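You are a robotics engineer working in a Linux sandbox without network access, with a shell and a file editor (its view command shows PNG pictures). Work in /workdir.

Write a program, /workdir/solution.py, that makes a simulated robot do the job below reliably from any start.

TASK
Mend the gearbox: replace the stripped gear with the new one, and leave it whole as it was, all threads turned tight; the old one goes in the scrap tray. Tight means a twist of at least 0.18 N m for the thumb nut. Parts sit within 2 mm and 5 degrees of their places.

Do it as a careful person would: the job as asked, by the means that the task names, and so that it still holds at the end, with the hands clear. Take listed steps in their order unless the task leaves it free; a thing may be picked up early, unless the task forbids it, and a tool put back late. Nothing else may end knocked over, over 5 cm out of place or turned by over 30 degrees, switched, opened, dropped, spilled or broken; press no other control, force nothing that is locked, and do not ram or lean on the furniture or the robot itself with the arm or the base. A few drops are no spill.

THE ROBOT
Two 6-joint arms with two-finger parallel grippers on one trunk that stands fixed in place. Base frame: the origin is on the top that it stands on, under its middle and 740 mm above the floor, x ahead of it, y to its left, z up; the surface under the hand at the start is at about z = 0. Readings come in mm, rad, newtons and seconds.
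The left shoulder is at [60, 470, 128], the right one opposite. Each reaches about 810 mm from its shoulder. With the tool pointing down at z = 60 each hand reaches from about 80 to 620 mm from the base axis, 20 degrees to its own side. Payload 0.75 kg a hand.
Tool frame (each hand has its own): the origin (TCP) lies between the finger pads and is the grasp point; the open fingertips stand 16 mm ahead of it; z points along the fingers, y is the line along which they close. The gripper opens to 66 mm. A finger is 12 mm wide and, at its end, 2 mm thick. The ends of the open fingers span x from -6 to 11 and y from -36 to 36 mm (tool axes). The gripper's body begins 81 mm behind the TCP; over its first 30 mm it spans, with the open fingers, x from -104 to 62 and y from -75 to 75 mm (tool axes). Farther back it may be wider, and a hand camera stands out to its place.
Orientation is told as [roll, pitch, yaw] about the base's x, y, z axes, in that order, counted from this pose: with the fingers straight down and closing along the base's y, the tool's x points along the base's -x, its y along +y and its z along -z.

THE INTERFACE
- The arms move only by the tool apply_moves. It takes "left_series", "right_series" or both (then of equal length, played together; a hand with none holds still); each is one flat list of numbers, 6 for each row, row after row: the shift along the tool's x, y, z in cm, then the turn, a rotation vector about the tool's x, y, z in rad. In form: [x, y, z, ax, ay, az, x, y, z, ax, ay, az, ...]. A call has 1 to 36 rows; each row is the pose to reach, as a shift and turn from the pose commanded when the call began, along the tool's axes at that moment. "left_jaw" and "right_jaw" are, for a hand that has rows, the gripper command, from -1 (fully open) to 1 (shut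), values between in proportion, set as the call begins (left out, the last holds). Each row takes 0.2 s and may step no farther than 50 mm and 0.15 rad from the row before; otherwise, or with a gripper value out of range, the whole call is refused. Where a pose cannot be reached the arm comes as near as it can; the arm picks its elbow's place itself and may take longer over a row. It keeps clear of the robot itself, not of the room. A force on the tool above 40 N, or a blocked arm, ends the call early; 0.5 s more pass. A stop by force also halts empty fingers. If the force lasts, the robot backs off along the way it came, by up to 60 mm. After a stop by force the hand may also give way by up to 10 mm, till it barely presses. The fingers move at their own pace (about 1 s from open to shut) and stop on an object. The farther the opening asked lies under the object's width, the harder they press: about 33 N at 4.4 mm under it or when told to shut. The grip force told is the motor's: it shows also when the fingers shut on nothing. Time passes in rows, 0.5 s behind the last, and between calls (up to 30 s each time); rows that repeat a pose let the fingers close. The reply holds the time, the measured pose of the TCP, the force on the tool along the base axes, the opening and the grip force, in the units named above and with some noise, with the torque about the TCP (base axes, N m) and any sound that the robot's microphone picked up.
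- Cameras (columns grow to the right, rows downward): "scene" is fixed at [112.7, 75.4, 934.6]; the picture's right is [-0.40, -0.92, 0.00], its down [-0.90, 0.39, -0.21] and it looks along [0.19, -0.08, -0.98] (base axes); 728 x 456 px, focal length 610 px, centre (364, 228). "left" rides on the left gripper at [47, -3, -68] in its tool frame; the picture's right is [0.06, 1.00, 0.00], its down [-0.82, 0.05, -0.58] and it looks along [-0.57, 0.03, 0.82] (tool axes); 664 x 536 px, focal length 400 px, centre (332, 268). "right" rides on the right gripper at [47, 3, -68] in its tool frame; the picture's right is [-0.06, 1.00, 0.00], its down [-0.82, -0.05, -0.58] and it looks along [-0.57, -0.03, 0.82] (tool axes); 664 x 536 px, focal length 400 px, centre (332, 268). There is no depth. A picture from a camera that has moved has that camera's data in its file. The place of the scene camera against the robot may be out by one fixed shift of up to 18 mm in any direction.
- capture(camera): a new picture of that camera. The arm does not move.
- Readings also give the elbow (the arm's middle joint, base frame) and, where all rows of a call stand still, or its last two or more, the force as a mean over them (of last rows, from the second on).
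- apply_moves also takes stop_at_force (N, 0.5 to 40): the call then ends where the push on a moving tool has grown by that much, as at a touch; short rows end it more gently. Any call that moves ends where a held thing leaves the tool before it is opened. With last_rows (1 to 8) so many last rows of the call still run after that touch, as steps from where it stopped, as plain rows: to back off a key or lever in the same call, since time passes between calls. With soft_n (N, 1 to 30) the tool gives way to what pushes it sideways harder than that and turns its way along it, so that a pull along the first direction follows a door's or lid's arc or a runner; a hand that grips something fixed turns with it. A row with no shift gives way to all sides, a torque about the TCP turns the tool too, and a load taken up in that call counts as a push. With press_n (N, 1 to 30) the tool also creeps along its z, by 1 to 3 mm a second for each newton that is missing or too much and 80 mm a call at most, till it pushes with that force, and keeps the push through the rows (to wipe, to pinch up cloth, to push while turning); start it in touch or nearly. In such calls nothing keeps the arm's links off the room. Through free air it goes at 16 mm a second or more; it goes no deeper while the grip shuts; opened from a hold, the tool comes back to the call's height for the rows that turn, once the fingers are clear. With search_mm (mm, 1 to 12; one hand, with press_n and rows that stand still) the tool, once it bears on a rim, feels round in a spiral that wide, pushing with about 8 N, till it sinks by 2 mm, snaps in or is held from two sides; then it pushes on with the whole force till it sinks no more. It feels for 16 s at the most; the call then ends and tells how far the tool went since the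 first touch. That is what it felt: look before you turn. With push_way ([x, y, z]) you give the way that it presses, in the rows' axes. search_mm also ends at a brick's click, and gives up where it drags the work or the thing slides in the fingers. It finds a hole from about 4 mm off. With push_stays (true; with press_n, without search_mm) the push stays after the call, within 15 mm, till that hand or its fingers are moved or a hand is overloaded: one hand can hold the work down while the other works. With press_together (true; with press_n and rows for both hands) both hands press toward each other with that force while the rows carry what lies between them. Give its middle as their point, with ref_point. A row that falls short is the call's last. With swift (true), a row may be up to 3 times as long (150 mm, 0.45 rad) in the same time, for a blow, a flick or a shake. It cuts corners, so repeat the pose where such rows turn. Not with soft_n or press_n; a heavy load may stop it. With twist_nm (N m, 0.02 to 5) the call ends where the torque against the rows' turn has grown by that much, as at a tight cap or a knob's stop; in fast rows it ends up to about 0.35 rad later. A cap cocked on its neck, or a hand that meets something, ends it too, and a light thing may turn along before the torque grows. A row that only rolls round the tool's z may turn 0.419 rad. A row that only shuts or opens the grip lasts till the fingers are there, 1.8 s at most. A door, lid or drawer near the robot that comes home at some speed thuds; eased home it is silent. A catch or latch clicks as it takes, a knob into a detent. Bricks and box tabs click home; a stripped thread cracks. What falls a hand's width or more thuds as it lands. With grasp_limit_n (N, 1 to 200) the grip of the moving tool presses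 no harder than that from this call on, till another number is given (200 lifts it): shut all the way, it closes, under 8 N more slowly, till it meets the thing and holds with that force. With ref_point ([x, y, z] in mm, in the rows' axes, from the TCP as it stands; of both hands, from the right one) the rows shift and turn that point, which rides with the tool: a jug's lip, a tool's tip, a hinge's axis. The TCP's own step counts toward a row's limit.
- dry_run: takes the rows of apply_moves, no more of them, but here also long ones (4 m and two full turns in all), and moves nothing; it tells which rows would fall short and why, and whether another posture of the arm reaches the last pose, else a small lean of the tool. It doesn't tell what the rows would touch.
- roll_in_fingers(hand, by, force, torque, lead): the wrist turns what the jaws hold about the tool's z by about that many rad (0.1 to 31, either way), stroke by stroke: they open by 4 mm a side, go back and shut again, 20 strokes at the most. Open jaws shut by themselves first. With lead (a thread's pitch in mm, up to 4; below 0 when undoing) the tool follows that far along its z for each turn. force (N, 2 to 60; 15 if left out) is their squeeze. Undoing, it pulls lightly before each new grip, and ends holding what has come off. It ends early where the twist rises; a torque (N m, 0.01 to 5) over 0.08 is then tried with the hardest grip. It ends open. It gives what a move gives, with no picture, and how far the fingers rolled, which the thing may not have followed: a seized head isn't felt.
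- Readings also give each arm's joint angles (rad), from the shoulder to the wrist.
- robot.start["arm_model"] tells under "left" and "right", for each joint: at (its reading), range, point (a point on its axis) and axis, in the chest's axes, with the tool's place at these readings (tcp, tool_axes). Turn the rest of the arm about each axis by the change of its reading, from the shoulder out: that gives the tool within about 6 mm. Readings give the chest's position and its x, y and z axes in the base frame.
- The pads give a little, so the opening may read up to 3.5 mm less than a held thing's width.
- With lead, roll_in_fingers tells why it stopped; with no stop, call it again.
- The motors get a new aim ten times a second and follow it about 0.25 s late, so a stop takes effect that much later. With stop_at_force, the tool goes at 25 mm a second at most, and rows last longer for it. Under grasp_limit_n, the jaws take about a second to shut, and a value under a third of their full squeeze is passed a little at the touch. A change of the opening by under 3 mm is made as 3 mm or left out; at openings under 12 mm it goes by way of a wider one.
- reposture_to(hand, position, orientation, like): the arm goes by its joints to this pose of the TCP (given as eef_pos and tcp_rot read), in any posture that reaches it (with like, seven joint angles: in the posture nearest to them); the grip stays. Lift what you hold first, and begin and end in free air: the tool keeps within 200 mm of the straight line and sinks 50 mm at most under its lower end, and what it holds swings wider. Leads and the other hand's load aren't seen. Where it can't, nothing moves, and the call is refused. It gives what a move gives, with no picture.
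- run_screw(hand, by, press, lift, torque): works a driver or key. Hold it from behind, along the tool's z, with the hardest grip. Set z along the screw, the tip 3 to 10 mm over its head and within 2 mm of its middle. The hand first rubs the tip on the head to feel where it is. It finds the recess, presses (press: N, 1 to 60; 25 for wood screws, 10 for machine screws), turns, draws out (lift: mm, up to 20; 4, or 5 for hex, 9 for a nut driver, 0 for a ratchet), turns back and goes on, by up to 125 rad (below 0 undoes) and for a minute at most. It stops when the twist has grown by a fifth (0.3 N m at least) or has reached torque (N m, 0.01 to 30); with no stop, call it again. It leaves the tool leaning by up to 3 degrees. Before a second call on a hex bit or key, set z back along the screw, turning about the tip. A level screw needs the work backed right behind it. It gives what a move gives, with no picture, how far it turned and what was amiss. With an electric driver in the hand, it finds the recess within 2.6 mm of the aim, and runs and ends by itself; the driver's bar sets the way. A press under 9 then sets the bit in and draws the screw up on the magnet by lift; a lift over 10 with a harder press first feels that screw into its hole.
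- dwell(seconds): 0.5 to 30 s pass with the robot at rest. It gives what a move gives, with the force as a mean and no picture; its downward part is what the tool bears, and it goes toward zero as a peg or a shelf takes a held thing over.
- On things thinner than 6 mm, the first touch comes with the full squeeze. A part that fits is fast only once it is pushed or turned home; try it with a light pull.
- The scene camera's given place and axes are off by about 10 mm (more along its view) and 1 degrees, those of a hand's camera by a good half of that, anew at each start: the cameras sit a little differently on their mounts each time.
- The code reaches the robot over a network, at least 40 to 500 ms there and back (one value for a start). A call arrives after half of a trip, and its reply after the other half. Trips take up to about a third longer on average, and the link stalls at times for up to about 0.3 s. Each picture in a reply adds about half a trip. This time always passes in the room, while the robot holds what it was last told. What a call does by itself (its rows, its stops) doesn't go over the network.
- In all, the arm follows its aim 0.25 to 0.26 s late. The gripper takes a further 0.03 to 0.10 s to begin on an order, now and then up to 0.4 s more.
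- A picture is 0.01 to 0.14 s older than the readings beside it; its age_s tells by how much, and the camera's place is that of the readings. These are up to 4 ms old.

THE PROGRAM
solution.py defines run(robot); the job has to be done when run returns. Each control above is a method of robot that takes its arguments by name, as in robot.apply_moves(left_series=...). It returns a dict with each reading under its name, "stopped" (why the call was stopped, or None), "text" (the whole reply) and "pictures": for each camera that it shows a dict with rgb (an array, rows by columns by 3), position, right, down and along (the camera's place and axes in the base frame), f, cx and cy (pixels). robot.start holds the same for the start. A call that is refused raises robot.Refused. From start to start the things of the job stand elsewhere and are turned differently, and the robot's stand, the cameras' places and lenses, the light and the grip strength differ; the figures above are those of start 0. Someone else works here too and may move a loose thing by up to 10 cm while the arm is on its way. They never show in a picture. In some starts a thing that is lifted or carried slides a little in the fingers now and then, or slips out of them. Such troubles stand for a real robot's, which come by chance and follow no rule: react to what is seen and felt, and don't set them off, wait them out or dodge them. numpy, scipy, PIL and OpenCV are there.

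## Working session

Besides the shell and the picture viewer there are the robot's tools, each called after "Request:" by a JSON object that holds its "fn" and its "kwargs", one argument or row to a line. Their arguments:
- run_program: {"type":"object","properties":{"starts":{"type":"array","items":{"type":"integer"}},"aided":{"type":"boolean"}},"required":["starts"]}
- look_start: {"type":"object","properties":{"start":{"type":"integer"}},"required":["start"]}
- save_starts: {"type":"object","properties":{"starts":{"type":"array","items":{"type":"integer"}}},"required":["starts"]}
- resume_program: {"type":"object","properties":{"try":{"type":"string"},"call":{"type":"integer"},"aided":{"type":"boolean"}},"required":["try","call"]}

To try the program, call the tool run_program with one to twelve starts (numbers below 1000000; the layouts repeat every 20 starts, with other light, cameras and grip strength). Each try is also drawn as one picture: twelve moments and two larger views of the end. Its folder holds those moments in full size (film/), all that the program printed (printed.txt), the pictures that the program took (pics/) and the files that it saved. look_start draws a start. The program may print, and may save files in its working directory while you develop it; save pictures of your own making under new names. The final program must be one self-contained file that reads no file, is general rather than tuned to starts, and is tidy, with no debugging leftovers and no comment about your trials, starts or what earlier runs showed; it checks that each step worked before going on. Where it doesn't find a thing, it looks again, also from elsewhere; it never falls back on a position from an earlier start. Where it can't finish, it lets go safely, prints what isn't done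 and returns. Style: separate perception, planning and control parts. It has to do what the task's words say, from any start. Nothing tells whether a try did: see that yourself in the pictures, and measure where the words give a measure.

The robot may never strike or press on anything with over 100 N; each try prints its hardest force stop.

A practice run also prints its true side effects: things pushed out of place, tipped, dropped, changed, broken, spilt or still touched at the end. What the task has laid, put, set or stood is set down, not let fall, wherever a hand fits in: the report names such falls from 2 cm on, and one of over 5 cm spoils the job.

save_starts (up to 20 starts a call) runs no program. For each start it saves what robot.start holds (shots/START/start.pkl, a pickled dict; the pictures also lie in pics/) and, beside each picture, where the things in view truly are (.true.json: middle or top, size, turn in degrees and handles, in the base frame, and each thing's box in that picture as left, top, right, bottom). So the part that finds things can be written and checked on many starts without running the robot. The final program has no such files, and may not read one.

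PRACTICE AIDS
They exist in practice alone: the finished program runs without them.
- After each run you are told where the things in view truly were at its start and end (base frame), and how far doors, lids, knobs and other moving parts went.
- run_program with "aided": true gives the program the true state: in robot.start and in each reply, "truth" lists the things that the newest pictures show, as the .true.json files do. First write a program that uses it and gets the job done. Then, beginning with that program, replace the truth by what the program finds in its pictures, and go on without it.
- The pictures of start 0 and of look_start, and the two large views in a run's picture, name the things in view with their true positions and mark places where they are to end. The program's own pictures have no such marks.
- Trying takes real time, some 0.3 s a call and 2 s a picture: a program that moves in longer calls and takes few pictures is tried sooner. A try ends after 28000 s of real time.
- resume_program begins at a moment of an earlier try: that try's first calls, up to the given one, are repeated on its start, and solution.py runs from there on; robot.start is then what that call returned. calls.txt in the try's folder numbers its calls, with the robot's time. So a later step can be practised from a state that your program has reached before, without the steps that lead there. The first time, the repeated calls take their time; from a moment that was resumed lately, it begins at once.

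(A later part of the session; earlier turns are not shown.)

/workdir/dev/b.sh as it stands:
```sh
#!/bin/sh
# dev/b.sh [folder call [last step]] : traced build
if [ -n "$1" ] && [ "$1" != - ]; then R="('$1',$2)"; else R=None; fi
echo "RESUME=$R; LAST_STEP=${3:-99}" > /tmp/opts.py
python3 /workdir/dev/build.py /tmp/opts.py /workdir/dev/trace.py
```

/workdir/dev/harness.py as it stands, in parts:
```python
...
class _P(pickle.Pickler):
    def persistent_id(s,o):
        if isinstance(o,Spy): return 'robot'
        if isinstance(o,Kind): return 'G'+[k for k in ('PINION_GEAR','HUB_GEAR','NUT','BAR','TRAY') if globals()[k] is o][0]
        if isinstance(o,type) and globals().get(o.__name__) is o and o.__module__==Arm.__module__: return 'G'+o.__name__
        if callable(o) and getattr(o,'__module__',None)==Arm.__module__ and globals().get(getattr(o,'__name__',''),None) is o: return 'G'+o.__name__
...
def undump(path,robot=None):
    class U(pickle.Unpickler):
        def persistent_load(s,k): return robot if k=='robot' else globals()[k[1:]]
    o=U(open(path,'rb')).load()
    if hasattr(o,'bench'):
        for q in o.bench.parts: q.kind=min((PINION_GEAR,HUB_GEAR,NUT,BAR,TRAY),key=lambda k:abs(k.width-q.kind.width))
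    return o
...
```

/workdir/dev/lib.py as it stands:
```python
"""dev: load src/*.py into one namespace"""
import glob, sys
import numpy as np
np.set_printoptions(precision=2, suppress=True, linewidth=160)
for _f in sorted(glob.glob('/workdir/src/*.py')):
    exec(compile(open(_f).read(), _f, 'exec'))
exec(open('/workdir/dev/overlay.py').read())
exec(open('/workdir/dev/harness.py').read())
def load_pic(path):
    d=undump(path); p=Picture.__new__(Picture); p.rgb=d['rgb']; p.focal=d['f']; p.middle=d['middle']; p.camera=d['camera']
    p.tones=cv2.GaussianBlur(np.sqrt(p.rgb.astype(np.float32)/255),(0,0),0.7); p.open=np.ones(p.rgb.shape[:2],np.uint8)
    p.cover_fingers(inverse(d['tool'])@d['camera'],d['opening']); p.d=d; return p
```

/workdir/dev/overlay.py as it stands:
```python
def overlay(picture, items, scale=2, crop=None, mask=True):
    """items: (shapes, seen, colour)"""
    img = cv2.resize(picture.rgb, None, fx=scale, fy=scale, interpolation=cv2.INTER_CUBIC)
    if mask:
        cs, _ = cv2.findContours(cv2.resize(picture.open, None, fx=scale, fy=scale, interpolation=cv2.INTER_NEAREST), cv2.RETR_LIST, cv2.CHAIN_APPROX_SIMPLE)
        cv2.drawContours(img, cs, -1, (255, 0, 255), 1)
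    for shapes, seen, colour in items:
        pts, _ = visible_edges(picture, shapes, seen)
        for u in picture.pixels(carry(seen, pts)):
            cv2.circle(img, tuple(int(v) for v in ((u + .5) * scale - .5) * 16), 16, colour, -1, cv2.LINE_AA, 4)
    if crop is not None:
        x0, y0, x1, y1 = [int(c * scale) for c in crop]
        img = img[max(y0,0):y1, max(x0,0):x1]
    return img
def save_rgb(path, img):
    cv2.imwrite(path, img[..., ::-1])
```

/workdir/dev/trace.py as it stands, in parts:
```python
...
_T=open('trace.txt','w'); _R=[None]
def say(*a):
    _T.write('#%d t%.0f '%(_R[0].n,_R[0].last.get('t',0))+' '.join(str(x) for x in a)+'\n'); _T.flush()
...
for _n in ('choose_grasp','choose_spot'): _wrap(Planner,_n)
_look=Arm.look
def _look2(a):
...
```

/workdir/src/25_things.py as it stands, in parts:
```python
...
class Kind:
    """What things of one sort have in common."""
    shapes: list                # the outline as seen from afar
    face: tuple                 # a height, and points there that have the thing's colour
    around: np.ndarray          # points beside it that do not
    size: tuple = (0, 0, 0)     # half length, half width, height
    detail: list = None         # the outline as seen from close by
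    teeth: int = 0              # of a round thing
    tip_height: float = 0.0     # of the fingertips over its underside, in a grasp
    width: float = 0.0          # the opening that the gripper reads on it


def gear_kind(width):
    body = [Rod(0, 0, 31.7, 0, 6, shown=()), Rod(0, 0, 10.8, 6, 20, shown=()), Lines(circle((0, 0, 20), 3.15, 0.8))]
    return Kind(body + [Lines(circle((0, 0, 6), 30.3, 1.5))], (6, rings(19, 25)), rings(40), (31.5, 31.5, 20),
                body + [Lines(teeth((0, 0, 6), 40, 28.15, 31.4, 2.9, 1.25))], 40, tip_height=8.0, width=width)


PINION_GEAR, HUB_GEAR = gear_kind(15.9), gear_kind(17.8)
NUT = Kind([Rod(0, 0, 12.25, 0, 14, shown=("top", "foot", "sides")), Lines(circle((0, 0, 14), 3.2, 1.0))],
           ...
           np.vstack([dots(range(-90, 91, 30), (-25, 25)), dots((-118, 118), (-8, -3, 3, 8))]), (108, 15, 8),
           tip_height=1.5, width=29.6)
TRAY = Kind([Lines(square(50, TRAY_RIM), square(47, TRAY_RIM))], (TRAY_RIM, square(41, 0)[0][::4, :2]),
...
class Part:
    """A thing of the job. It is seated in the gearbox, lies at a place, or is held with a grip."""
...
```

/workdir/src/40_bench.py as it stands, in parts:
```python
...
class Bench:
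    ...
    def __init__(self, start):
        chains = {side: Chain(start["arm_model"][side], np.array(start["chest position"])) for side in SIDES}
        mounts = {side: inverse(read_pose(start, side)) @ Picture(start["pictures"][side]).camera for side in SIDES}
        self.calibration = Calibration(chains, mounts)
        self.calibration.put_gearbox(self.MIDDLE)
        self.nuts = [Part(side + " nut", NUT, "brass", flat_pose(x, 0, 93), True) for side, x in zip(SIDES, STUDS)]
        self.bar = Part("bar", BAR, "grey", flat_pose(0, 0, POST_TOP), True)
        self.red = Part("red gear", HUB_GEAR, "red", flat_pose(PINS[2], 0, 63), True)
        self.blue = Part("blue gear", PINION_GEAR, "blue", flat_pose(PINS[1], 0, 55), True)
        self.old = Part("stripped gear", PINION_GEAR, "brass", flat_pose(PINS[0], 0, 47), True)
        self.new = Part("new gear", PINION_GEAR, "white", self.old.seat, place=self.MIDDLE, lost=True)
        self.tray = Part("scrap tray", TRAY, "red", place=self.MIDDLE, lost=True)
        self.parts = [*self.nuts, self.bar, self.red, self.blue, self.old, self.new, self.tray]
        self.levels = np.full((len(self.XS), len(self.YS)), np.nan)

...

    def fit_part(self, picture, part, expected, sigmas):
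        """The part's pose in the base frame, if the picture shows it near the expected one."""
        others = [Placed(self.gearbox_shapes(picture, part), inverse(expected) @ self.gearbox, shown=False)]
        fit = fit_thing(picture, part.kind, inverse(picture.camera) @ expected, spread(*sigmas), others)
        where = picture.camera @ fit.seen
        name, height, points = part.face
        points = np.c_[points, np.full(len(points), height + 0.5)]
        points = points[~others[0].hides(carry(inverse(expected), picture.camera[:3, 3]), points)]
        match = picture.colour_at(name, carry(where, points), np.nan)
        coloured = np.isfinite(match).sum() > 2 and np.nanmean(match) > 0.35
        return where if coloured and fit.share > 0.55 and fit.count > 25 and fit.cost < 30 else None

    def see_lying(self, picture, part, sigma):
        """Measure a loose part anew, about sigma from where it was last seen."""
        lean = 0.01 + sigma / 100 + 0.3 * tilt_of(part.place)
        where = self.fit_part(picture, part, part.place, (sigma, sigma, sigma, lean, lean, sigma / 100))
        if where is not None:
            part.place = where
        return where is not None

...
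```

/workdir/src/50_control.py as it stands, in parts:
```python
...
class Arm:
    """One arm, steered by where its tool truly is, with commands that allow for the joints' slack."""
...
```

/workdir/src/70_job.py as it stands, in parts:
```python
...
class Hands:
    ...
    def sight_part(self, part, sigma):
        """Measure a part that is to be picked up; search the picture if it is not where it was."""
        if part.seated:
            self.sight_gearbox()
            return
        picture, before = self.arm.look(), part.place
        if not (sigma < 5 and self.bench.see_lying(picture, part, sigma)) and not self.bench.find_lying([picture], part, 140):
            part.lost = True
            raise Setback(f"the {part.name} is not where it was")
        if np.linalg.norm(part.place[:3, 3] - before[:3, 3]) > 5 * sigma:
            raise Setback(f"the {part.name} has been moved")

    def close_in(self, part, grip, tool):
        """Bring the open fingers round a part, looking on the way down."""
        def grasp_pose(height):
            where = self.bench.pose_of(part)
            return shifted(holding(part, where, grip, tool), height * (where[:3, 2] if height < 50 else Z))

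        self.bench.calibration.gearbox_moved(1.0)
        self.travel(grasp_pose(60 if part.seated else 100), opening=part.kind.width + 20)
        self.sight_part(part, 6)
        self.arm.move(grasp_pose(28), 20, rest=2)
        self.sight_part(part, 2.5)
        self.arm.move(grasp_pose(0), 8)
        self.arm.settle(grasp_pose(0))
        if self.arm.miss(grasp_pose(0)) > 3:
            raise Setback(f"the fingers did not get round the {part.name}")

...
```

```bash
cd /workdir; sed -n '22,62p;108,190p' runs/028_start100/trace.txt | sed 's/  */ /g; s/see_gearbox = True/GB/; s/fit_part //; s/stretch/s/' | cut -c1-140
```

```text
#31 t99 == STEP 1 take_out left nut CK
#31 t99 choose_grasp left nut None = left [ 0. 0. 19.5] None
#31 t99 > pick_up left nut left [ 0. 0. 19.5]
#34 t108 GB [0.96 n415 c0 d(0.2 0.3 0.1|0.0 -0.0)]
#36 t111 GB [0.94 n404 c0 d(0.1 0.0 0.1|0.1 -0.0)]
#38 t116 settle 1 0.62 s 463
#38 t116 > unscrew left nut
#41 t119 GB [0.91 n151 c2 d(-0.7 0.0 0.5|0.1 -0.1)]
#41 t119 left nut [324.2 138. 93. ] = [324.3 137.7 93.4] [0.82 n173 c0 d(0.3 0.1 0.4|-0.1 -0.2)]
#44 t125 settle 3 0.70 s 463
#46 t129 regrip left nut 2.90 = 0.45
#52 t140 GB [0.92 n152 c1 d(-0.0 -0.1 0.3|-0.0 -0.0)]
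#52 t140 left nut [324.2 138.1 95. ] = [324.3 137.8 94.4] [0.81 n174 c0 d(0.3 0.2 -0.6|-0.1 -0.2)]
#58 t151 settle 6 0.83 s 463
#60 t154 regrip left nut 2.90 = 1.39
#66 t166 GB [0.94 n152 c0 d(0.0 -0.0 0.2|-0.0 -0.0)]
#66 t166 left nut [324.2 138.1 96.7] = [324.4 137.7 95.4] [0.80 n174 c1 d(0.4 0.3 -1.2|0.0 -0.2)]
#68 t171 settle 2 0.65 s 464
#70 t174 regrip left nut 2.90 = 2.42
#76 t186 GB [0.93 n152 c0 d(0.1 0.1 0.2|-0.0 -0.0)]
#76 t186 left nut [324.3 138.1 96.4] = [324.3 137.8 96.1] [0.83 n173 c0 d(0.2 0.1 -0.2|-0.1 -0.1)]
#79 t191 settle 3 0.63 s 464
#81 t194 regrip left nut 2.90 = 3.14
#87 t206 GB [0.93 n154 c0 d(0.3 -0.1 0.2|-0.0 -0.0)]
#87 t206 left nut [324.2 137.9 97.8] = [324.4 137.6 97.2] [0.80 n174 c0 d(0.2 0.3 -0.7|0.1 0.0)]
#93 t217 settle 6 0.90 s 465
#95 t220 regrip left nut 2.90 = 4.19
#101 t232 GB [0.94 n157 c0 d(-0.3 -0.2 0.2|-0.0 -0.0)]
#101 t232 left nut [324.2 138.2 97.7] = [324.2 138. 97.9] [0.81 n173 c0 d(0.2 0.1 0.1|-0.0 0.1)]
#107 t242 settle 6 1.04 s 465
#109 t245 regrip left nut 2.90 = 4.89
#115 t257 GB [0.94 n156 c0 d(0.2 -0.1 0.1|-0.0 -0.0)]
#115 t257 left nut [324. 138.1 99. ] = [324.2 137.9 98.9] [0.81 n173 c0 d(0.2 0.2 -0.1|-0.0 -0.0)]
#119 t264 settle 4 0.54 s 465
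#121 t267 regrip left nut 2.90 = 5.90
#124 t274 left nut [324.4 138.1 120.3] = [324.2 138.5 120.1] [0.78 n129 c0 d(-0.4 -0.3 -0.2|0.1 0.2)]
#124 t274 > lay_aside left nut
#124 t274 choose_spot left left nut [-0.2 0. 20.7] [324.2 138.5 120.1] None = [355. 240. 10.] [354.9 240. 30.7]
#127 t285 left nut [354.1 241.4 33.6] = [354.3 241.3 33.3] [0.77 n128 c0 d(-0.2 -0.1 -0.3|-0.0 0.6)]
#128 t289 > let_go left nut
#132 t295 left nut [354.9 240.5 9.9] = [355.6 240. 9.7] [0.94 n171 c4 d(-0.8 -0.4 -0.2|-2.6 3.1)]
#231 t491 == STEP 3 take_out bar CK
#231 t491 choose_grasp bar None = left [ 0. 0. 17.5] None
#231 t491 > pick_up bar left [ 0. 0. 17.5]
#235 t504 GB [0.98 n307 c1 d(-0.5 0.2 -0.2|0.0 0.1)]
#237 t507 GB [0.97 n293 c3 d(-0.2 0.3 -0.0|0.0 0.1)]
#240 t513 settle 2 0.47 s 522
#244 t520 bar [307.9 45.5 115.6] = [307.9 45.5 115.6] [0.96 n157 c0 d(0.0 0.0 -0.0|0.0 0.3)]
#244 t520 > lay_aside bar
#244 t520 choose_spot left bar [ 0.1 0. 18.3] [307.9 45.5 115.6] None = [286. 252. 10.] [285.9 251.9 28.3]
#248 t528 bar [285.1 252.6 34.6] = [285.2 252.6 34.5] [0.98 n157 c0 d(-0.1 0.0 -0.1|0.0 -0.0)]
#249 t532 > let_go bar
#253 t537 bar [285.8 251.1 10.4] = [285.6 250.7 10.7] [0.99 n169 c0 d(0.4 0.2 0.3|0.1 0.5)]
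#254 t539 == STEP 4 take_out red gear CK
#254 t539 choose_grasp red gear None = left [ 0. 0. 24.] None
#254 t539 > pick_up red gear left [ 0. 0. 24.]
#257 t545 GB [0.94 n165 c1 d(-0.2 -0.1 -0.2|0.0 0.1)]
#259 t548 GB [0.91 n158 c2 d(0.0 0.4 0.3|0.1 0.1)]
#261 t553 settle 1 0.45 s 546
#265 t561 red gear [299.9 7.3 115.7] = [300. 7.8 115.7] [0.95 n182 c0 d(-0.5 0.0 0.0|-0.0 0.0)]
#265 t561 > lay_aside red gear
#265 t561 choose_spot left red gear [ 1. 0. 22.9] [300. 7.8 115.7] None = [313. 372. 10.] [313.8 371.5 32.9]
#269 t570 red gear [312.1 372.5 34.1] = [312. 372.5 34.2] [0.99 n182 c0 d(-0.1 -0.0 0.0|-0.0 0.1)]
#270 t574 > let_go red gear
#274 t579 red gear [313.1 371.6 10.9] = [312.8 371.4 12. ] [0.99 n248 c0 d(-0.2 -0.3 1.1|0.2 0.1)]
#275 t582 == STEP 5 take_out blue gear CK
#275 t582 choose_grasp blue gear None = left [ 0. 0. 24.] None
#275 t582 > pick_up blue gear left [ 0. 0. 24.]
#278 t588 GB [0.94 n217 c1 d(-0.2 0.1 -0.3|0.0 0.1)]
#280 t591 GB [0.94 n203 c3 d(-0.2 0.3 0.2|0.0 0.0)]
#282 t595 settle 1 0.61 s 514
#286 t603 blue gear [308.2 43.7 118.8] = [308.3 44.1 119. ] [0.96 n186 c0 d(-0.4 0.0 0.2|-0.0 0.2)]
#286 t603 > lay_aside blue gear
#286 t603 choose_spot left blue gear [ 1.6 0. 25.4] [308.3 44.1 119. ] None = [136. 78. 0.] [136.4 76.6 25.4]
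#289 t610 blue gear [135.3 76.8 24.2] = [135.4 76.8 24. ] [0.99 n186 c0 d(0.0 0.0 -0.1|0.1 0.2)]
#290 t614 > let_go blue gear
#294 t620 blue gear [136.6 78.8 -0.3] = [136.6 78.8 -0.6] [0.99 n262 c0 d(-0.0 -0.0 -0.3|0.3 0.3)]
#295 t622 == STEP 6 scrap stripped gear CK
#295 t622 choose_grasp stripped gear = left [ 0. 0. 24.] right
#295 t622 > pick_up stripped gear left [ 0. 0. 24.]
#299 t630 GB [0.95 n254 c0 d(-0.2 -0.0 0.1|0.0 0.1)]
#301 t633 GB [0.94 n217 c2 d(-0.3 0.2 0.2|0.0 0.1)]
#306 t642 settle 4 0.70 s 484
#310 t651 stripped gear [314.4 83.1 122. ] = [314.5 83.5 121.9] [0.77 n180 c0 d(-0.4 -0.0 -0.0|0.3 0.2)]
#310 t651 > lay_aside stripped gear right
#310 t651 choose_spot left stripped gear [ 0.9 -0. 24.1] [314.5 83.5 121.9] right = [136. -3. 0.] [136.2 -3.8 24.1]
#313 t659 stripped gear [137.3 -3.5 26.2] = [137.3 -3.5 26.3] [0.72 n180 c0 d(-0.1 0.0 0.1|0.0 0.1)]
#314 t663 > let_go stripped gear
#318 t668 stripped gear [137.2 -3. -0.9] = [137. -2.4 -0.9] [0.72 n253 c0 d(-0.6 0.0 0.0|0.2 0.3)]
#318 t668 choose_grasp stripped gear = right [ 0. 0. 24.] None
#318 t668 > pick_up stripped gear right [ 0. 0. 24.]
#323 t686 stripped gear [134. -5.4 10. ] = [137. -3.5 0.5] [0.74 n264 c4 d(-0.8 3.4 -9.5|0.0 -0.3)]
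#323 t686 find_lying stripped gear 140 = True
#325 t689 stripped gear [137. -3.5 0.5] = [136.8 -3.1 0.2] [0.67 n228 c0 d(-0.5 -0.1 -0.3|0.0 0.1)]
#328 t696 settle 2 0.58 s 483
#332 t703 stripped gear [137.1 -4.5 115.7] = [137.1 -4.3 115.4] [0.60 n174 c0 d(-0.1 0.0 -0.3|0.1 -0.1)]
#332 t703 > lay_in_tray stripped gear
#335 t708 scrap tray [ 316.5 -173. 10. ] = None [0.47 n92 c9 d(-0.4 1.0 0.5|-0.4 -1.5)]
#335 t708 find_lying scrap tray 140 = False
#338 t714 stripped gear [ 319.6 -169.3 59.2] = [ 319.5 -169.3 59.3] [0.67 n175 c0 d(0.0 -0.0 0.1|-0.1 0.1)]
#338 t714 scrap tray [ 319.5 -170. 10. ] = [ 318.5 -170.4 9.1] [0.85 n93 c0 d(1.1 0.5 -0.9|0.1 -0.4)]
#340 t720 > let_go stripped gear
#344 t725 stripped gear [ 319.6 -169.7 14.1] = [ 319.9 -169.8 14.3] [0.73 n249 c0 d(-0.0 0.2 0.2|0.0 -0.3)]
#345 t728 == STEP 7 put_in new gear CK
#345 t728 choose_grasp new gear = left [ 0. 0. 24.] None
#345 t728 > pick_up new gear left [ 0. 0. 24.]
#350 t741 new gear [163.9 255.5 10. ] = [165. 260. 7.] [0.99 n264 c5 d(-4.5 1.0 -3.0|12.3 0.2)]
#350 t741 find_lying new gear 140 = True
#352 t745 new gear [165. 260. 7.] = [165.6 260.3 6.4] [0.99 n231 c0 d(-0.3 0.4 -0.7|0.0 -0.0)]
#354 t750 settle 1 0.53 s 239
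#358 t757 new gear [165.4 262.1 126.4] = [165.5 262.3 126.4] [0.93 n181 c0 d(-0.2 0.1 -0.0|-0.1 -0.1)]
#358 t757 > fit_on new gear
#361 t763 new gear [314.8 83.5 121.9] = [314.8 83.5 121.9] [0.94 n181 c0 d(-0.0 -0.0 -0.0|-0.1 0.1)]
#361 t763 GB [0.95 n125 c0 d(-0.1 -0.1 0.0|0.0 0.0)]
#363 t768 settle 1 0.96 s 504
#364 t768 new gear [314.7 84.6 98.7] = [314.6 84.6 98.8] [0.94 n181 c0 d(-0.0 -0.0 0.0|-0.0 -0.0)]
#364 t768 GB [0.94 n170 c2 d(-0.4 0.2 -0.1|0.0 0.1)]
#366 t772 settle 2 0.50 s 504
#368 t774 new gear [314.4 83.7 90. ] = [314.4 83.7 90. ] [0.95 n181 c0 d(-0.0 -0.0 0.0|-0.1 0.0)]
#368 t774 GB [0.95 n172 c1 d(0.1 -0.1 0.2|0.0 0.0)]
#369 t780 > let_go new gear
#373 t785 GB [0.94 n219 c0 d(-0.2 0.0 -0.1|0.0 0.0)]
#373 t785 new gear [314.3 84.1 47. ] = [314.5 83.8 47.3] [0.99 n190 c0 d(0.3 0.2 0.3|0.0 0.0)]
#374 t787 == STEP 8 put_in blue gear CK
```

```bash
cd /workdir; cat > dev/mv.py <<'E'
"""dev: truth changes of things that are not in the hand, between pictures"""
exec(open('/workdir/dev/lib.py').read())
for d in sys.argv[1:]:
    last={}
    for f in sorted(glob.glob(d+'/p_*.pkl'),key=lambda f:int(f.split('_')[-1][:-4])):
        p=undump(f); n=int(f.split('_')[-1][:-4])
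        for t in p['truth'] or []:
            if t['name'] in ('thumb nut','scrap') or 'centre' not in t: continue
            c=np.array(t['centre']); k=t['name']
            if k in last and np.linalg.norm(c-last[k][0])>4 and np.linalg.norm(c-p['tool'][:3,3])>30 and not last[k][1]: print(d[-3:],n,k,last[k][0],'->',c)
            last[k]=c,np.linalg.norm(c-p['tool'][:3,3])<30
E
python3 dev/mv.py runs/028_start10? | head -30; grep -B6 -A8 "new gear has been" runs/028_start109/trace.txt | sed 's/  */ /g'| cut -c1-150
```

```text
104 440 bridge bar [ 205. -157.    4.] -> [ 204. -158.  121.]
104 444 bridge bar [ 204. -158.  121.] -> [359. -42. 126.]
104 446 bridge bar [359. -42. 126.] -> [360. -43. 114.]
104 453 bridge bar [360. -43. 114.] -> [359. -42. 106.]
104 459 bridge bar [359. -42. 106.] -> [359. -43. 114.]
104 467 bridge bar [359. -43. 114.] -> [359. -42. 107.]
104 470 bridge bar [359. -42. 107.] -> [359. -42. 113.]
104 478 bridge bar [359. -42. 113.] -> [359. -42. 106.]
104 483 bridge bar [359. -42. 106.] -> [359. -43. 114.]
104 491 bridge bar [359. -43. 114.] -> [359. -43. 109.]
104 494 bridge bar [359. -43. 109.] -> [359. -41. 113.]
104 498 bridge bar [359. -41. 113.] -> [360. -41. 107.]
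104 501 bridge bar [360. -41. 107.] -> [360. -43. 114.]
104 503 bridge bar [360. -43. 114.] -> [359. -42. 106.]
104 507 bridge bar [359. -42. 106.] -> [358. -43. 113.]
104 515 bridge bar [358. -43. 113.] -> [358. -41. 107.]
104 519 bridge bar [358. -41. 107.] -> [360. -45. 114.]
104 527 bridge bar [360. -45. 114.] -> [360. -44. 108.]
104 532 bridge bar [360. -44. 108.] -> [358. -42. 113.]
104 540 bridge bar [358. -42. 113.] -> [358. -40. 107.]
104 543 bridge bar [358. -40. 107.] -> [357. -44. 113.]
104 551 bridge bar [357. -44. 113.] -> [357. -42. 107.]
104 558 bridge bar [357. -42. 107.] -> [360. -41. 114.]
104 566 bridge bar [360. -41. 114.] -> [361. -41. 107.]
104 571 bridge bar [361. -41. 107.] -> [ 207. -197.   25.]
104 576 bridge bar [ 207. -197.   25.] -> [ 209. -193.    4.]
104 587 bridge bar [ 209. -193.    4.] -> [ 208. -193.  123.]
104 590 bridge bar [ 208. -193.  123.] -> [358. -42. 126.]
104 592 bridge bar [358. -42. 126.] -> [359. -42. 113.]
104 600 bridge bar [359. -42. 113.] -> [359. -42. 105.]
#408 t748 > pick_up new gear right [ 0. 0. 24.]
#413 t763 fit_part new gear [225.5 4.1 10. ] = [225.5 3.7 12.1] [0.99 n264 c0 d(0.3 0.0 2.1|0.0 -0.1)]
#413 t763 find_lying new gear 140 = True
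#415 t767 fit_part new gear [225.5 3.7 12.1] = None [0.17 n229 c8 d(-2.9 -5.7 2.2|-0.6 0.8)]
#415 t767 fit_part new gear [246.5 66.7 10. ] = [245.3 64.2 11.2] [0.98 n264 c1 d(2.7 -0.4 1.2|-0.0 0.1)]
#415 t767 find_lying new gear 140 = True
#415 t767 !! pick_up the new gear has been moved
#415 t767 > recover
#417 t774 choose_grasp new gear = right [ 2.4 0. 24.8] None
#417 t774 > pick_up new gear right [ 2.4 0. 24.8]
#420 t780 fit_part new gear [245.3 67.2 10. ] = [244.7 64.5 11.9] [0.98 n264 c1 d(2.8 -0.1 1.9|0.0 -0.1)]
#420 t780 find_lying new gear 140 = True
#422 t784 fit_part new gear [244.7 64.5 11.9] = [245.3 65.1 11. ] [0.99 n253 c0 d(-0.7 0.5 -0.9|-0.0 0.1)]
#423 t787 settle 0 0.64 stretch 545
#427 t793 fit_part new gear [244.7 63. 117.2] = [244.7 63.2 116.6] [0.96 n185 c0 d(-0.2 -0.1 -0.6|-0.0 0.0)]
```

```bash
cd /workdir; python3 - <<'E'
p='src/25_things.py'; s=open(p).read()
s=s.replace("""    width: float = 0.0          # the opening that the gripper reads on it
""","""    width: float = 0.0          # the opening that the gripper reads on it
    share: float = 0.6          # how much of its outline must lie on edges for a fit to count
""")
s=s.replace("def gear_kind(width):","def gear_kind(width, share):").replace("tip_height=8.0, width=width)","8.0, width, share)")
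s=s.replace("PINION_GEAR, HUB_GEAR = gear_kind(15.9), gear_kind(17.8)","PINION_GEAR, HUB_GEAR, WORN_GEAR = gear_kind(15.9, 0.65), gear_kind(17.8, 0.65), gear_kind(15.9, 0.45)")
s=s.replace("tip_height=1.5, width=29.6)","tip_height=1.5, width=29.6, share=0.8)")
open(p,'w').write(s)
p='src/40_bench.py'; s=open(p).read()
s=s.replace('Part("stripped gear", PINION_GEAR','Part("stripped gear", WORN_GEAR').replace("fit.share > 0.55 and fit.count > 25","fit.share > part.kind.share and fit.count > 25")
open(p,'w').write(s)
p='src/70_job.py'; s=open(p).read()
s=s.replace("if not (sigma < 5 and self.bench.see_lying(picture, part, sigma)) and not","if not self.bench.see_lying(picture, part, sigma) and not")
s=s.replace("self.sight_part(part, 6)","self.sight_part(part, 4)")
open(p,'w').write(s)
p='dev/harness.py'; s=open(p).read()
s=s.replace("('PINION_GEAR','HUB_GEAR','NUT','BAR','TRAY')","('PINION_GEAR','HUB_GEAR','WORN_GEAR','NUT','BAR','TRAY')")
s=s.replace("for q in o.bench.parts: q.kind=min(","for q in o.bench.parts: q.kind=WORN_GEAR if 'strip' in q.name else min(")
open(p,'w').write(s)
p='dev/trace.py'; s=open(p).read()
s=s.replace("_look=Arm.look","""_roll=Arm.roll
def _roll2(a,angle,*r,**k):
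    b=a.roll_angle; ok=_roll(a,angle,*r,**k)
    if abs(angle)<.1: _T.write(' %.2f/%.2f'%(a.roll_angle,a.twist))
    elif k: say('  roll %.2f -> %.2f'%(b,a.roll_angle),ok,'twist %.2f'%a.twist)
    return ok
Arm.roll=_roll2
_look=Arm.look""")
open(p,'w').write(s)
E
dev/b.sh
```

```text
(no output)
```

Request:
{"fn": "run_program", "kwargs": {
  "starts": [101,106,108,111,115,118,119],
  "aided": true
}}

```text
start 101: the program ran to its end; ended at 1157 s after 640 calls; force stops 0; side effects: none; picture: runs/029_start101/film.png
truly, at the start (base frame, mm): gearbox housing middle [319.0, 55.0, 58.0], turned -81.0 degrees; new gear middle [339.0, 263.0, 20.0], turned -61.0 degrees; blue gear middle [301.0, 62.0, 65.0], turned -81.0 degrees; red gear middle [307.0, 24.0, 73.0], turned -81.0 degrees; bridge bar middle [301.0, 62.0, 89.0], turned -81.0 degrees; thumb nut middle [285.0, 155.0, 100.0], turned -81.0 degrees; thumb nut middle [316.0, -30.0, 100.0], turned -81.0 degrees; stripped gear middle [294.0, 101.0, 57.0], turned -81.0 degrees; scrap top [368.0, -200.0, 14.0], turned -88.0 degrees; repair board middle [360.0, 68.0, 9.0], turned -88.0 degrees; scrap tray middle [368.0, -200.0, 23.0], turned -88.0 degrees; gearbox leaflet middle [647.0, 22.0, 133.0], turned -83.0 degrees
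truly, at the end (base frame, mm): gearbox housing middle [319.0, 55.0, 58.0], turned -81.0 degrees; new gear middle [294.0, 101.0, 57.0], turned -99.0 degrees; blue gear middle [301.0, 62.0, 65.0], turned -83.0 degrees; red gear middle [307.0, 24.0, 73.0], turned -84.0 degrees; bridge bar middle [300.0, 63.0, 89.0], turned -81.0 degrees; thumb nut middle [279.0, 188.0, 17.0], turned 140.0 degrees; thumb nut middle [267.0, -130.0, 17.0], turned -80.0 degrees; stripped gear middle [366.0, -200.0, 24.0], turned -115.0 degrees; scrap top [368.0, -200.0, 14.0], turned -88.0 degrees; duster middle [424.0, -471.0, 16.0], its own corners [[346.0, -521.0, 1.0], [319.0, -445.0, 10.0], [513.0, -461.0, 1.0], [427.0, -560.0, 4.0]], 30% lying open; orange club t-shirt middle [400.0, 563.0, 39.0], its own corners (two of the hem, then the upper outer ends) [[405.0, 644.0, 6.0], [423.0, 568.0, 5.0], [302.0, 547.0, 5.0], [473.0, 624.0, 7.0]], the middle of its top edge [348.0, 471.0, 6.0], 17% lying open; scrap tray middle [368.0, -200.0, 23.0], turned -88.0 degrees; laundry tub middle [390.0, 572.0, 45.0], turned 180.0 degrees; repair board middle [360.0, 68.0, 9.0], turned -88.0 degrees
Setback: the left nut cannot be made out on its stud.
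Setback: the left nut cannot be made out on its stud.
Setback: the left nut cannot be made out on its stud.
Setback: the left nut cannot be made out on its stud.
Setback: the left nut cannot be made out on its stud.
Setback: the left nut cannot be made out on its stud.
Setback: the left nut cannot be made out on its stud.
Not done: fit the left nut
real 1526 s

start 106: the program ran to its end; ended at 1133 s after 603 calls; force stops 0; side effects: none; picture: runs/029_start106/film.png
truly, at the start (base frame, mm): gearbox housing middle [349.0, 84.0, 58.0], turned -86.0 degrees; new gear middle [285.0, 346.0, 20.0], turned 165.0 degrees; blue gear middle [331.0, 94.0, 65.0], turned -86.0 degrees; red gear middle [334.0, 55.0, 73.0], turned -86.0 degrees; bridge bar middle [332.0, 93.0, 89.0], turned -86.0 degrees; thumb nut middle [326.0, 187.0, 100.0], turned -86.0 degrees; thumb nut middle [337.0, 0.0, 100.0], turned -86.0 degrees; stripped gear middle [329.0, 132.0, 57.0], turned -86.0 degrees; scrap top [312.0, -187.0, 14.0], turned -91.0 degrees; scrap tray middle [312.0, -187.0, 23.0], turned -91.0 degrees; repair board middle [319.0, 81.0, 9.0], turned -91.0 degrees; gearbox leaflet middle [594.0, 133.0, 133.0], turned -94.0 degrees; duster middle [375.0, -421.0, 16.0], its own corners [[297.0, -471.0, 1.0], [269.0, -394.0, 10.0], [463.0, -411.0, 1.0], [377.0, -510.0, 4.0]], 30% lying open; orange club t-shirt middle [350.0, 613.0, 39.0], its own corners (two of the hem, then the upper outer ends) [[354.0, 694.0, 6.0], [373.0, 618.0, 5.0], [251.0, 597.0, 5.0], [423.0, 674.0, 7.0]], the middle of its top edge [297.0, 521.0, 6.0], 17% lying open
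truly, at the end (base frame, mm): gearbox housing middle [349.0, 84.0, 58.0], turned -86.0 degrees; new gear middle [330.0, 132.0, 57.0], turned 101.0 degrees; blue gear middle [332.0, 93.0, 65.0], turned -89.0 degrees; red gear middle [334.0, 55.0, 73.0], turned -89.0 degrees; bridge bar middle [332.0, 93.0, 89.0], turned -86.0 degrees; thumb nut middle [307.0, 261.0, 17.0], turned 75.0 degrees; thumb nut middle [258.0, -74.0, 17.0], turned -106.0 degrees; stripped gear middle [312.0, -187.0, 24.0], turned -93.0 degrees; scrap top [312.0, -187.0, 14.0], turned -91.0 degrees; duster middle [375.0, -421.0, 16.0], its own corners [[297.0, -471.0, 1.0], [269.0, -394.0, 10.0], [463.0, -411.0, 1.0], [377.0, -510.0, 4.0]], 30% lying open; scrap tray middle [312.0, -187.0, 23.0], turned -91.0 degrees; orange club t-shirt middle [350.0, 613.0, 39.0], its own corners (two of the hem, then the upper outer ends) [[354.0, 694.0, 6.0], [373.0, 618.0, 5.0], [251.0, 597.0, 5.0], [423.0, 674.0, 7.0]], the middle of its top edge [297.0, 521.0, 6.0], 17% lying open; laundry tub middle [340.0, 622.0, 45.0], turned -180.0 degrees; repair board middle [319.0, 80.0, 9.0], turned -91.0 degrees
Setback: the left nut cannot be made out on its stud.
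Setback: the left nut cannot be made out on its stud.
Setback: the left nut cannot be made out on its stud.
Setback: the left nut cannot be made out on its stud.
Setback: the left nut cannot be made out on its stud.
Setback: the left nut cannot be made out on its stud.
Setback: the left nut cannot be made out on its stud.
Not done: fit the left nut
real 1551 s

start 108: the program ran to its end; ended at 1053 s after 595 calls; force stops 0; side effects: none; picture: runs/029_start108/film.png
truly, at the start (base frame, mm): gearbox housing middle [403.0, 30.0, 58.0], turned -83.0 degrees; new gear middle [326.0, 272.0, 24.0], turned -166.0 degrees; blue gear middle [385.0, 38.0, 65.0], turned -83.0 degrees; red gear middle [390.0, 0.0, 73.0], turned -83.0 degrees; bridge bar middle [385.0, 38.0, 89.0], turned -83.0 degrees; thumb nut middle [374.0, 132.0, 100.0], turned -83.0 degrees; thumb nut middle [397.0, -55.0, 100.0], turned -83.0 degrees; stripped gear middle [381.0, 77.0, 57.0], turned -83.0 degrees; scrap top [374.0, -221.0, 14.0], turned -91.0 degrees; scrap tray middle [374.0, -221.0, 23.0], turned -91.0 degrees; repair board middle [379.0, 47.0, 9.0], turned -91.0 degrees; gearbox leaflet middle [640.0, 49.0, 133.0], turned -89.0 degrees; duster middle [425.0, -471.0, 16.0], its own corners [[347.0, -521.0, 1.0], [319.0, -444.0, 10.0], [513.0, -461.0, 1.0], [427.0, -560.0, 4.0]], 30% lying open
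truly, at the end (base frame, mm): gearbox housing middle [403.0, 30.0, 58.0], turned -83.0 degrees; new gear middle [380.0, 77.0, 57.0], turned 133.0 degrees; blue gear middle [385.0, 38.0, 65.0], turned -64.0 degrees; red gear middle [390.0, -1.0, 73.0], turned -86.0 degrees; bridge bar middle [385.0, 38.0, 89.0], turned -83.0 degrees; thumb nut middle [359.0, 200.0, 17.0], turned -155.0 degrees; thumb nut middle [292.0, -87.0, 17.0], turned 134.0 degrees; stripped gear middle [375.0, -219.0, 24.0], turned -115.0 degrees; scrap top [375.0, -221.0, 14.0], turned -91.0 degrees; duster middle [425.0, -471.0, 16.0], its own corners [[347.0, -521.0, 1.0], [319.0, -444.0, 10.0], [513.0, -461.0, 1.0], [427.0, -560.0, 4.0]], 30% lying open; scrap tray middle [375.0, -221.0, 23.0], turned -91.0 degrees; orange club t-shirt middle [400.0, 563.0, 39.0], its own corners (two of the hem, then the upper outer ends) [[404.0, 644.0, 6.0], [423.0, 568.0, 5.0], [301.0, 547.0, 5.0], [473.0, 624.0, 7.0]], the middle of its top edge [347.0, 471.0, 6.0], 17% lying open; laundry tub middle [390.0, 572.0, 45.0], turned -180.0 degrees; repair board middle [379.0, 47.0, 9.0], turned -91.0 degrees
Setback: the left nut cannot be made out on its stud.
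Setback: the left nut cannot be made out on its stud.
Setback: the left nut cannot be made out on its stud.
Setback: the left nut cannot be made out on its stud.
Setback: the left nut cannot be made out on its stud.
Setback: the left nut cannot be made out on its stud.
Setback: the left nut cannot be made out on its stud.
Not done: fit the left nut
real 1435 s

start 111: the program ran to its end; ended at 992 s after 471 calls; force stops 0; side effects: none; picture: runs/029_start111/film.png
truly, at the start (base frame, mm): gearbox housing middle [264.0, -33.0, 58.0], turned -92.0 degrees; new gear middle [170.0, 210.0, 17.0], turned 129.0 degrees; blue gear middle [247.0, -23.0, 65.0], turned -92.0 degrees; red gear middle [246.0, -62.0, 73.0], turned -92.0 degrees; bridge bar middle [247.0, -23.0, 89.0], turned -92.0 degrees; thumb nut middle [250.0, 71.0, 100.0], turned -92.0 degrees; thumb nut middle [244.0, -117.0, 100.0], turned -92.0 degrees; stripped gear middle [249.0, 16.0, 57.0], turned -92.0 degrees; scrap top [312.0, -228.0, 14.0], turned -92.0 degrees; scrap tray middle [312.0, -228.0, 23.0], turned -92.0 degrees; repair board middle [320.0, 40.0, 9.0], turned -92.0 degrees; gearbox leaflet middle [591.0, 96.0, 133.0], turned -90.0 degrees; duster middle [375.0, -471.0, 16.0], its own corners [[297.0, -521.0, 1.0], [269.0, -444.0, 10.0], [463.0, -461.0, 1.0], [377.0, -560.0, 4.0]], 30% lying open
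truly, at the end (base frame, mm): gearbox housing middle [264.0, -33.0, 58.0], turned -92.0 degrees; new gear middle [170.0, 210.0, 16.0], turned 129.0 degrees; blue gear middle [247.0, -23.0, 65.0], turned -92.0 degrees; red gear middle [246.0, -62.0, 73.0], turned -92.0 degrees; bridge bar middle [247.0, -23.0, 89.0], turned -92.0 degrees; thumb nut middle [263.0, 180.0, 17.0], turned -116.0 degrees; thumb nut middle [208.0, -221.0, 17.0], turned 153.0 degrees; stripped gear middle [249.0, 16.0, 57.0], turned -92.0 degrees; scrap top [312.0, -228.0, 14.0], turned -92.0 degrees; duster middle [375.0, -471.0, 16.0], its own corners [[297.0, -521.0, 1.0], [269.0, -444.0, 10.0], [463.0, -461.0, 1.0], [377.0, -560.0, 4.0]], 30% lying open; scrap tray middle [312.0, -228.0, 23.0], turned -92.0 degrees; orange club t-shirt middle [350.0, 563.0, 39.0], its own corners (two of the hem, then the upper outer ends) [[354.0, 644.0, 6.0], [373.0, 568.0, 5.0], [251.0, 547.0, 5.0], [423.0, 624.0, 7.0]], the middle of its top edge [297.0, 471.0, 6.0], 17% lying open; laundry tub middle [340.0, 572.0, 45.0], turned -180.0 degrees; repair board middle [320.0, 40.0, 9.0], turned -92.0 degrees
Setback: the part slipped out of the fingers.
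Setback: the bar is not where it was.
Setback: the bar is not to be seen.
Setback: the bar is not to be seen.
Setback: the bar is not to be seen.
Setback: the bar is not to be seen.
Setback: the bar is not to be seen.
Not done: take the bar off
real 1361 s

start 115: the program ran to its end; ended at 1336 s after 825 calls; force stops 0; side effects: gb nut on the floor; picture: runs/029_start115/film.png
truly, at the start (base frame, mm): gearbox housing middle [395.0, -9.0, 58.0], turned -117.0 degrees; new gear middle [336.0, 261.0, 20.0], turned 65.0 degrees; blue gear middle [385.0, 8.0, 65.0], turned -117.0 degrees; red gear middle [367.0, -27.0, 73.0], turned -117.0 degrees; bridge bar middle [385.0, 8.0, 89.0], turned -117.0 degrees; thumb nut middle [427.0, 92.0, 100.0], turned -117.0 degrees; thumb nut middle [342.0, -76.0, 100.0], turned -117.0 degrees; stripped gear middle [402.0, 43.0, 57.0], turned -117.0 degrees; scrap top [369.0, -223.0, 14.0], turned -89.0 degrees; repair board middle [365.0, 45.0, 9.0], turned -89.0 degrees; scrap tray middle [369.0, -223.0, 23.0], turned -89.0 degrees; gearbox leaflet middle [655.0, 61.0, 133.0], turned -87.0 degrees; duster middle [425.0, -471.0, 16.0], its own corners [[347.0, -521.0, 1.0], [319.0, -444.0, 10.0], [513.0, -461.0, 1.0], [427.0, -560.0, 4.0]], 30% lying open
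truly, at the end (base frame, mm): gearbox housing middle [395.0, -8.0, 58.0], turned -117.0 degrees; new gear middle [402.0, 43.0, 57.0], turned -6.0 degrees; blue gear middle [385.0, 8.0, 65.0], turned -119.0 degrees; red gear middle [367.0, -27.0, 73.0], turned -119.0 degrees; bridge bar middle [385.0, 8.0, 89.0], turned -117.0 degrees; thumb nut middle [427.0, 92.0, 100.0], turned 144.0 degrees; stripped gear middle [370.0, -222.0, 24.0], turned -93.0 degrees; scrap top [369.0, -222.0, 14.0], turned -89.0 degrees; scrap tray middle [369.0, -222.0, 23.0], turned -89.0 degrees; duster middle [425.0, -471.0, 16.0], its own corners [[347.0, -521.0, 1.0], [319.0, -444.0, 10.0], [513.0, -461.0, 1.0], [427.0, -560.0, 4.0]], 30% lying open; laundry tub middle [390.0, 572.0, 45.0], turned -180.0 degrees; repair board middle [365.0, 45.0, 9.0], turned -89.0 degrees
Setback: the right nut cannot be made out on its stud.
Setback: the right nut cannot be made out on its stud.
Setback: the right nut cannot be made out on its stud.
Setback: the right nut cannot be made out on its stud.
Setback: the right nut cannot be made out on its stud.
Setback: the right nut cannot be made out on its stud.
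Setback: the right nut cannot be made out on its stud.
Not done: fit the right nut
real 1943 s

start 118: the program ran to its end; ended at 1148 s after 643 calls; force stops 0; side effects: none; picture: runs/029_start118/film.png
truly, at the start (base frame, mm): gearbox housing middle [320.0, -91.0, 58.0], turned -99.0 degrees; new gear middle [255.0, 206.0, 23.0], turned -28.0 degrees; blue gear middle [305.0, -78.0, 65.0], turned -99.0 degrees; red gear middle [299.0, -117.0, 73.0], turned -99.0 degrees; bridge bar middle [305.0, -78.0, 89.0], turned -99.0 degrees; thumb nut middle [320.0, 15.0, 100.0], turned -99.0 degrees; thumb nut middle [291.0, -171.0, 100.0], turned -99.0 degrees; stripped gear middle [312.0, -40.0, 57.0], turned -99.0 degrees; scrap top [332.0, -291.0, 14.0], turned -89.0 degrees; orange club t-shirt middle [350.0, 463.0, 39.0], its own corners (two of the hem, then the upper outer ends) [[355.0, 544.0, 6.0], [373.0, 468.0, 5.0], [252.0, 447.0, 5.0], [423.0, 524.0, 7.0]], the middle of its top edge [298.0, 371.0, 6.0], 17% lying open; laundry tub middle [340.0, 472.0, 45.0], turned 180.0 degrees; scrap tray middle [332.0, -291.0, 23.0], turned -89.0 degrees; duster middle [374.0, -571.0, 16.0], its own corners [[296.0, -621.0, 1.0], [269.0, -545.0, 10.0], [463.0, -561.0, 1.0], [377.0, -660.0, 4.0]], 30% lying open; gearbox leaflet middle [601.0, -87.0, 133.0], turned -92.0 degrees
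truly, at the end (base frame, mm): gearbox housing middle [320.0, -91.0, 58.0], turned -99.0 degrees; new gear middle [311.0, -39.0, 57.0], turned -82.0 degrees; blue gear middle [305.0, -78.0, 65.0], turned -174.0 degrees; red gear middle [299.0, -117.0, 73.0], turned -102.0 degrees; bridge bar middle [306.0, -78.0, 89.0], turned -99.0 degrees; thumb nut middle [173.0, 243.0, 12.0], turned -53.0 degrees; thumb nut middle [244.0, -269.0, 17.0], turned 155.0 degrees; stripped gear middle [334.0, -291.0, 24.0], turned -170.0 degrees; scrap top [333.0, -290.0, 14.0], turned -89.0 degrees; orange club t-shirt middle [350.0, 463.0, 39.0], its own corners (two of the hem, then the upper outer ends) [[355.0, 544.0, 6.0], [373.0, 468.0, 5.0], [252.0, 447.0, 5.0], [423.0, 524.0, 7.0]], the middle of its top edge [298.0, 371.0, 6.0], 17% lying open; laundry tub middle [340.0, 472.0, 45.0], turned 180.0 degrees; scrap tray middle [333.0, -290.0, 23.0], turned -89.0 degrees; duster middle [374.0, -571.0, 16.0], its own corners [[296.0, -621.0, 1.0], [269.0, -545.0, 10.0], [463.0, -561.0, 1.0], [377.0, -660.0, 4.0]], 30% lying open
Setback: something is in the way under the stripped gear.
Setback: something is in the way under the stripped gear.
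Setback: the left nut cannot be made out on its stud.
Setback: the left nut cannot be made out on its stud.
Setback: the left nut cannot be made out on its stud.
Setback: the left nut cannot be made out on its stud.
Setback: the left nut cannot be made out on its stud.
Setback: the left nut cannot be made out on its stud.
Setback: the left nut cannot be made out on its stud.
Not done: fit the left nut
real 1631 s

start 119: the program ran to its end; ended at 1122 s after 625 calls; force stops 0; side effects: none; picture: runs/029_start119/film.png
truly, at the start (base frame, mm): gearbox housing middle [379.0, 74.0, 58.0], turned -91.0 degrees; new gear middle [304.0, 260.0, 27.0], turned -88.0 degrees; blue gear middle [363.0, 85.0, 65.0], turned -91.0 degrees; red gear middle [362.0, 46.0, 73.0], turned -91.0 degrees; bridge bar middle [363.0, 85.0, 89.0], turned -91.0 degrees; thumb nut middle [366.0, 179.0, 100.0], turned -91.0 degrees; thumb nut middle [361.0, -9.0, 100.0], turned -91.0 degrees; stripped gear middle [364.0, 124.0, 57.0], turned -91.0 degrees; scrap top [381.0, -196.0, 14.0], turned -88.0 degrees; scrap tray middle [381.0, -196.0, 23.0], turned -88.0 degrees; repair board middle [371.0, 72.0, 9.0], turned -88.0 degrees; gearbox leaflet middle [646.0, 91.0, 133.0], turned -89.0 degrees; duster middle [425.0, -421.0, 16.0], its own corners [[347.0, -471.0, 1.0], [319.0, -394.0, 10.0], [513.0, -411.0, 1.0], [427.0, -510.0, 4.0]], 30% lying open; orange club t-shirt middle [400.0, 613.0, 39.0], its own corners (two of the hem, then the upper outer ends) [[404.0, 694.0, 6.0], [423.0, 618.0, 5.0], [301.0, 597.0, 5.0], [473.0, 674.0, 7.0]], the middle of its top edge [347.0, 521.0, 6.0], 17% lying open
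truly, at the end (base frame, mm): gearbox housing middle [380.0, 74.0, 58.0], turned -91.0 degrees; new gear middle [364.0, 123.0, 57.0], turned -132.0 degrees; blue gear middle [364.0, 84.0, 65.0], turned -85.0 degrees; red gear middle [362.0, 46.0, 73.0], turned -95.0 degrees; bridge bar middle [364.0, 84.0, 89.0], turned -91.0 degrees; thumb nut middle [274.0, -74.0, 17.0], turned -119.0 degrees; stripped gear middle [380.0, -196.0, 24.0], turned -90.0 degrees; scrap top [381.0, -196.0, 14.0], turned -88.0 degrees; duster middle [425.0, -421.0, 16.0], its own corners [[347.0, -471.0, 1.0], [319.0, -394.0, 10.0], [513.0, -411.0, 1.0], [427.0, -510.0, 4.0]], 30% lying open; scrap tray middle [381.0, -196.0, 23.0], turned -88.0 degrees; orange club t-shirt middle [400.0, 613.0, 39.0], its own corners (two of the hem, then the upper outer ends) [[404.0, 694.0, 6.0], [423.0, 618.0, 5.0], [301.0, 597.0, 5.0], [473.0, 674.0, 7.0]], the middle of its top edge [347.0, 521.0, 6.0], 17% lying open; laundry tub middle [390.0, 622.0, 45.0], turned -180.0 degrees; repair board middle [371.0, 72.0, 9.0], turned -88.0 degrees
Setback: the left nut cannot be made out on its stud.
Setback: the left nut cannot be made out on its stud.
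Setback: the left nut cannot be made out on its stud.
Setback: the left nut cannot be made out on its stud.
Setback: the left nut cannot be made out on its stud.
Setback: the left nut cannot be made out on its stud.
Setback: the left nut cannot be made out on its stud.
Not done: fit the left nut
real 1507 s
```

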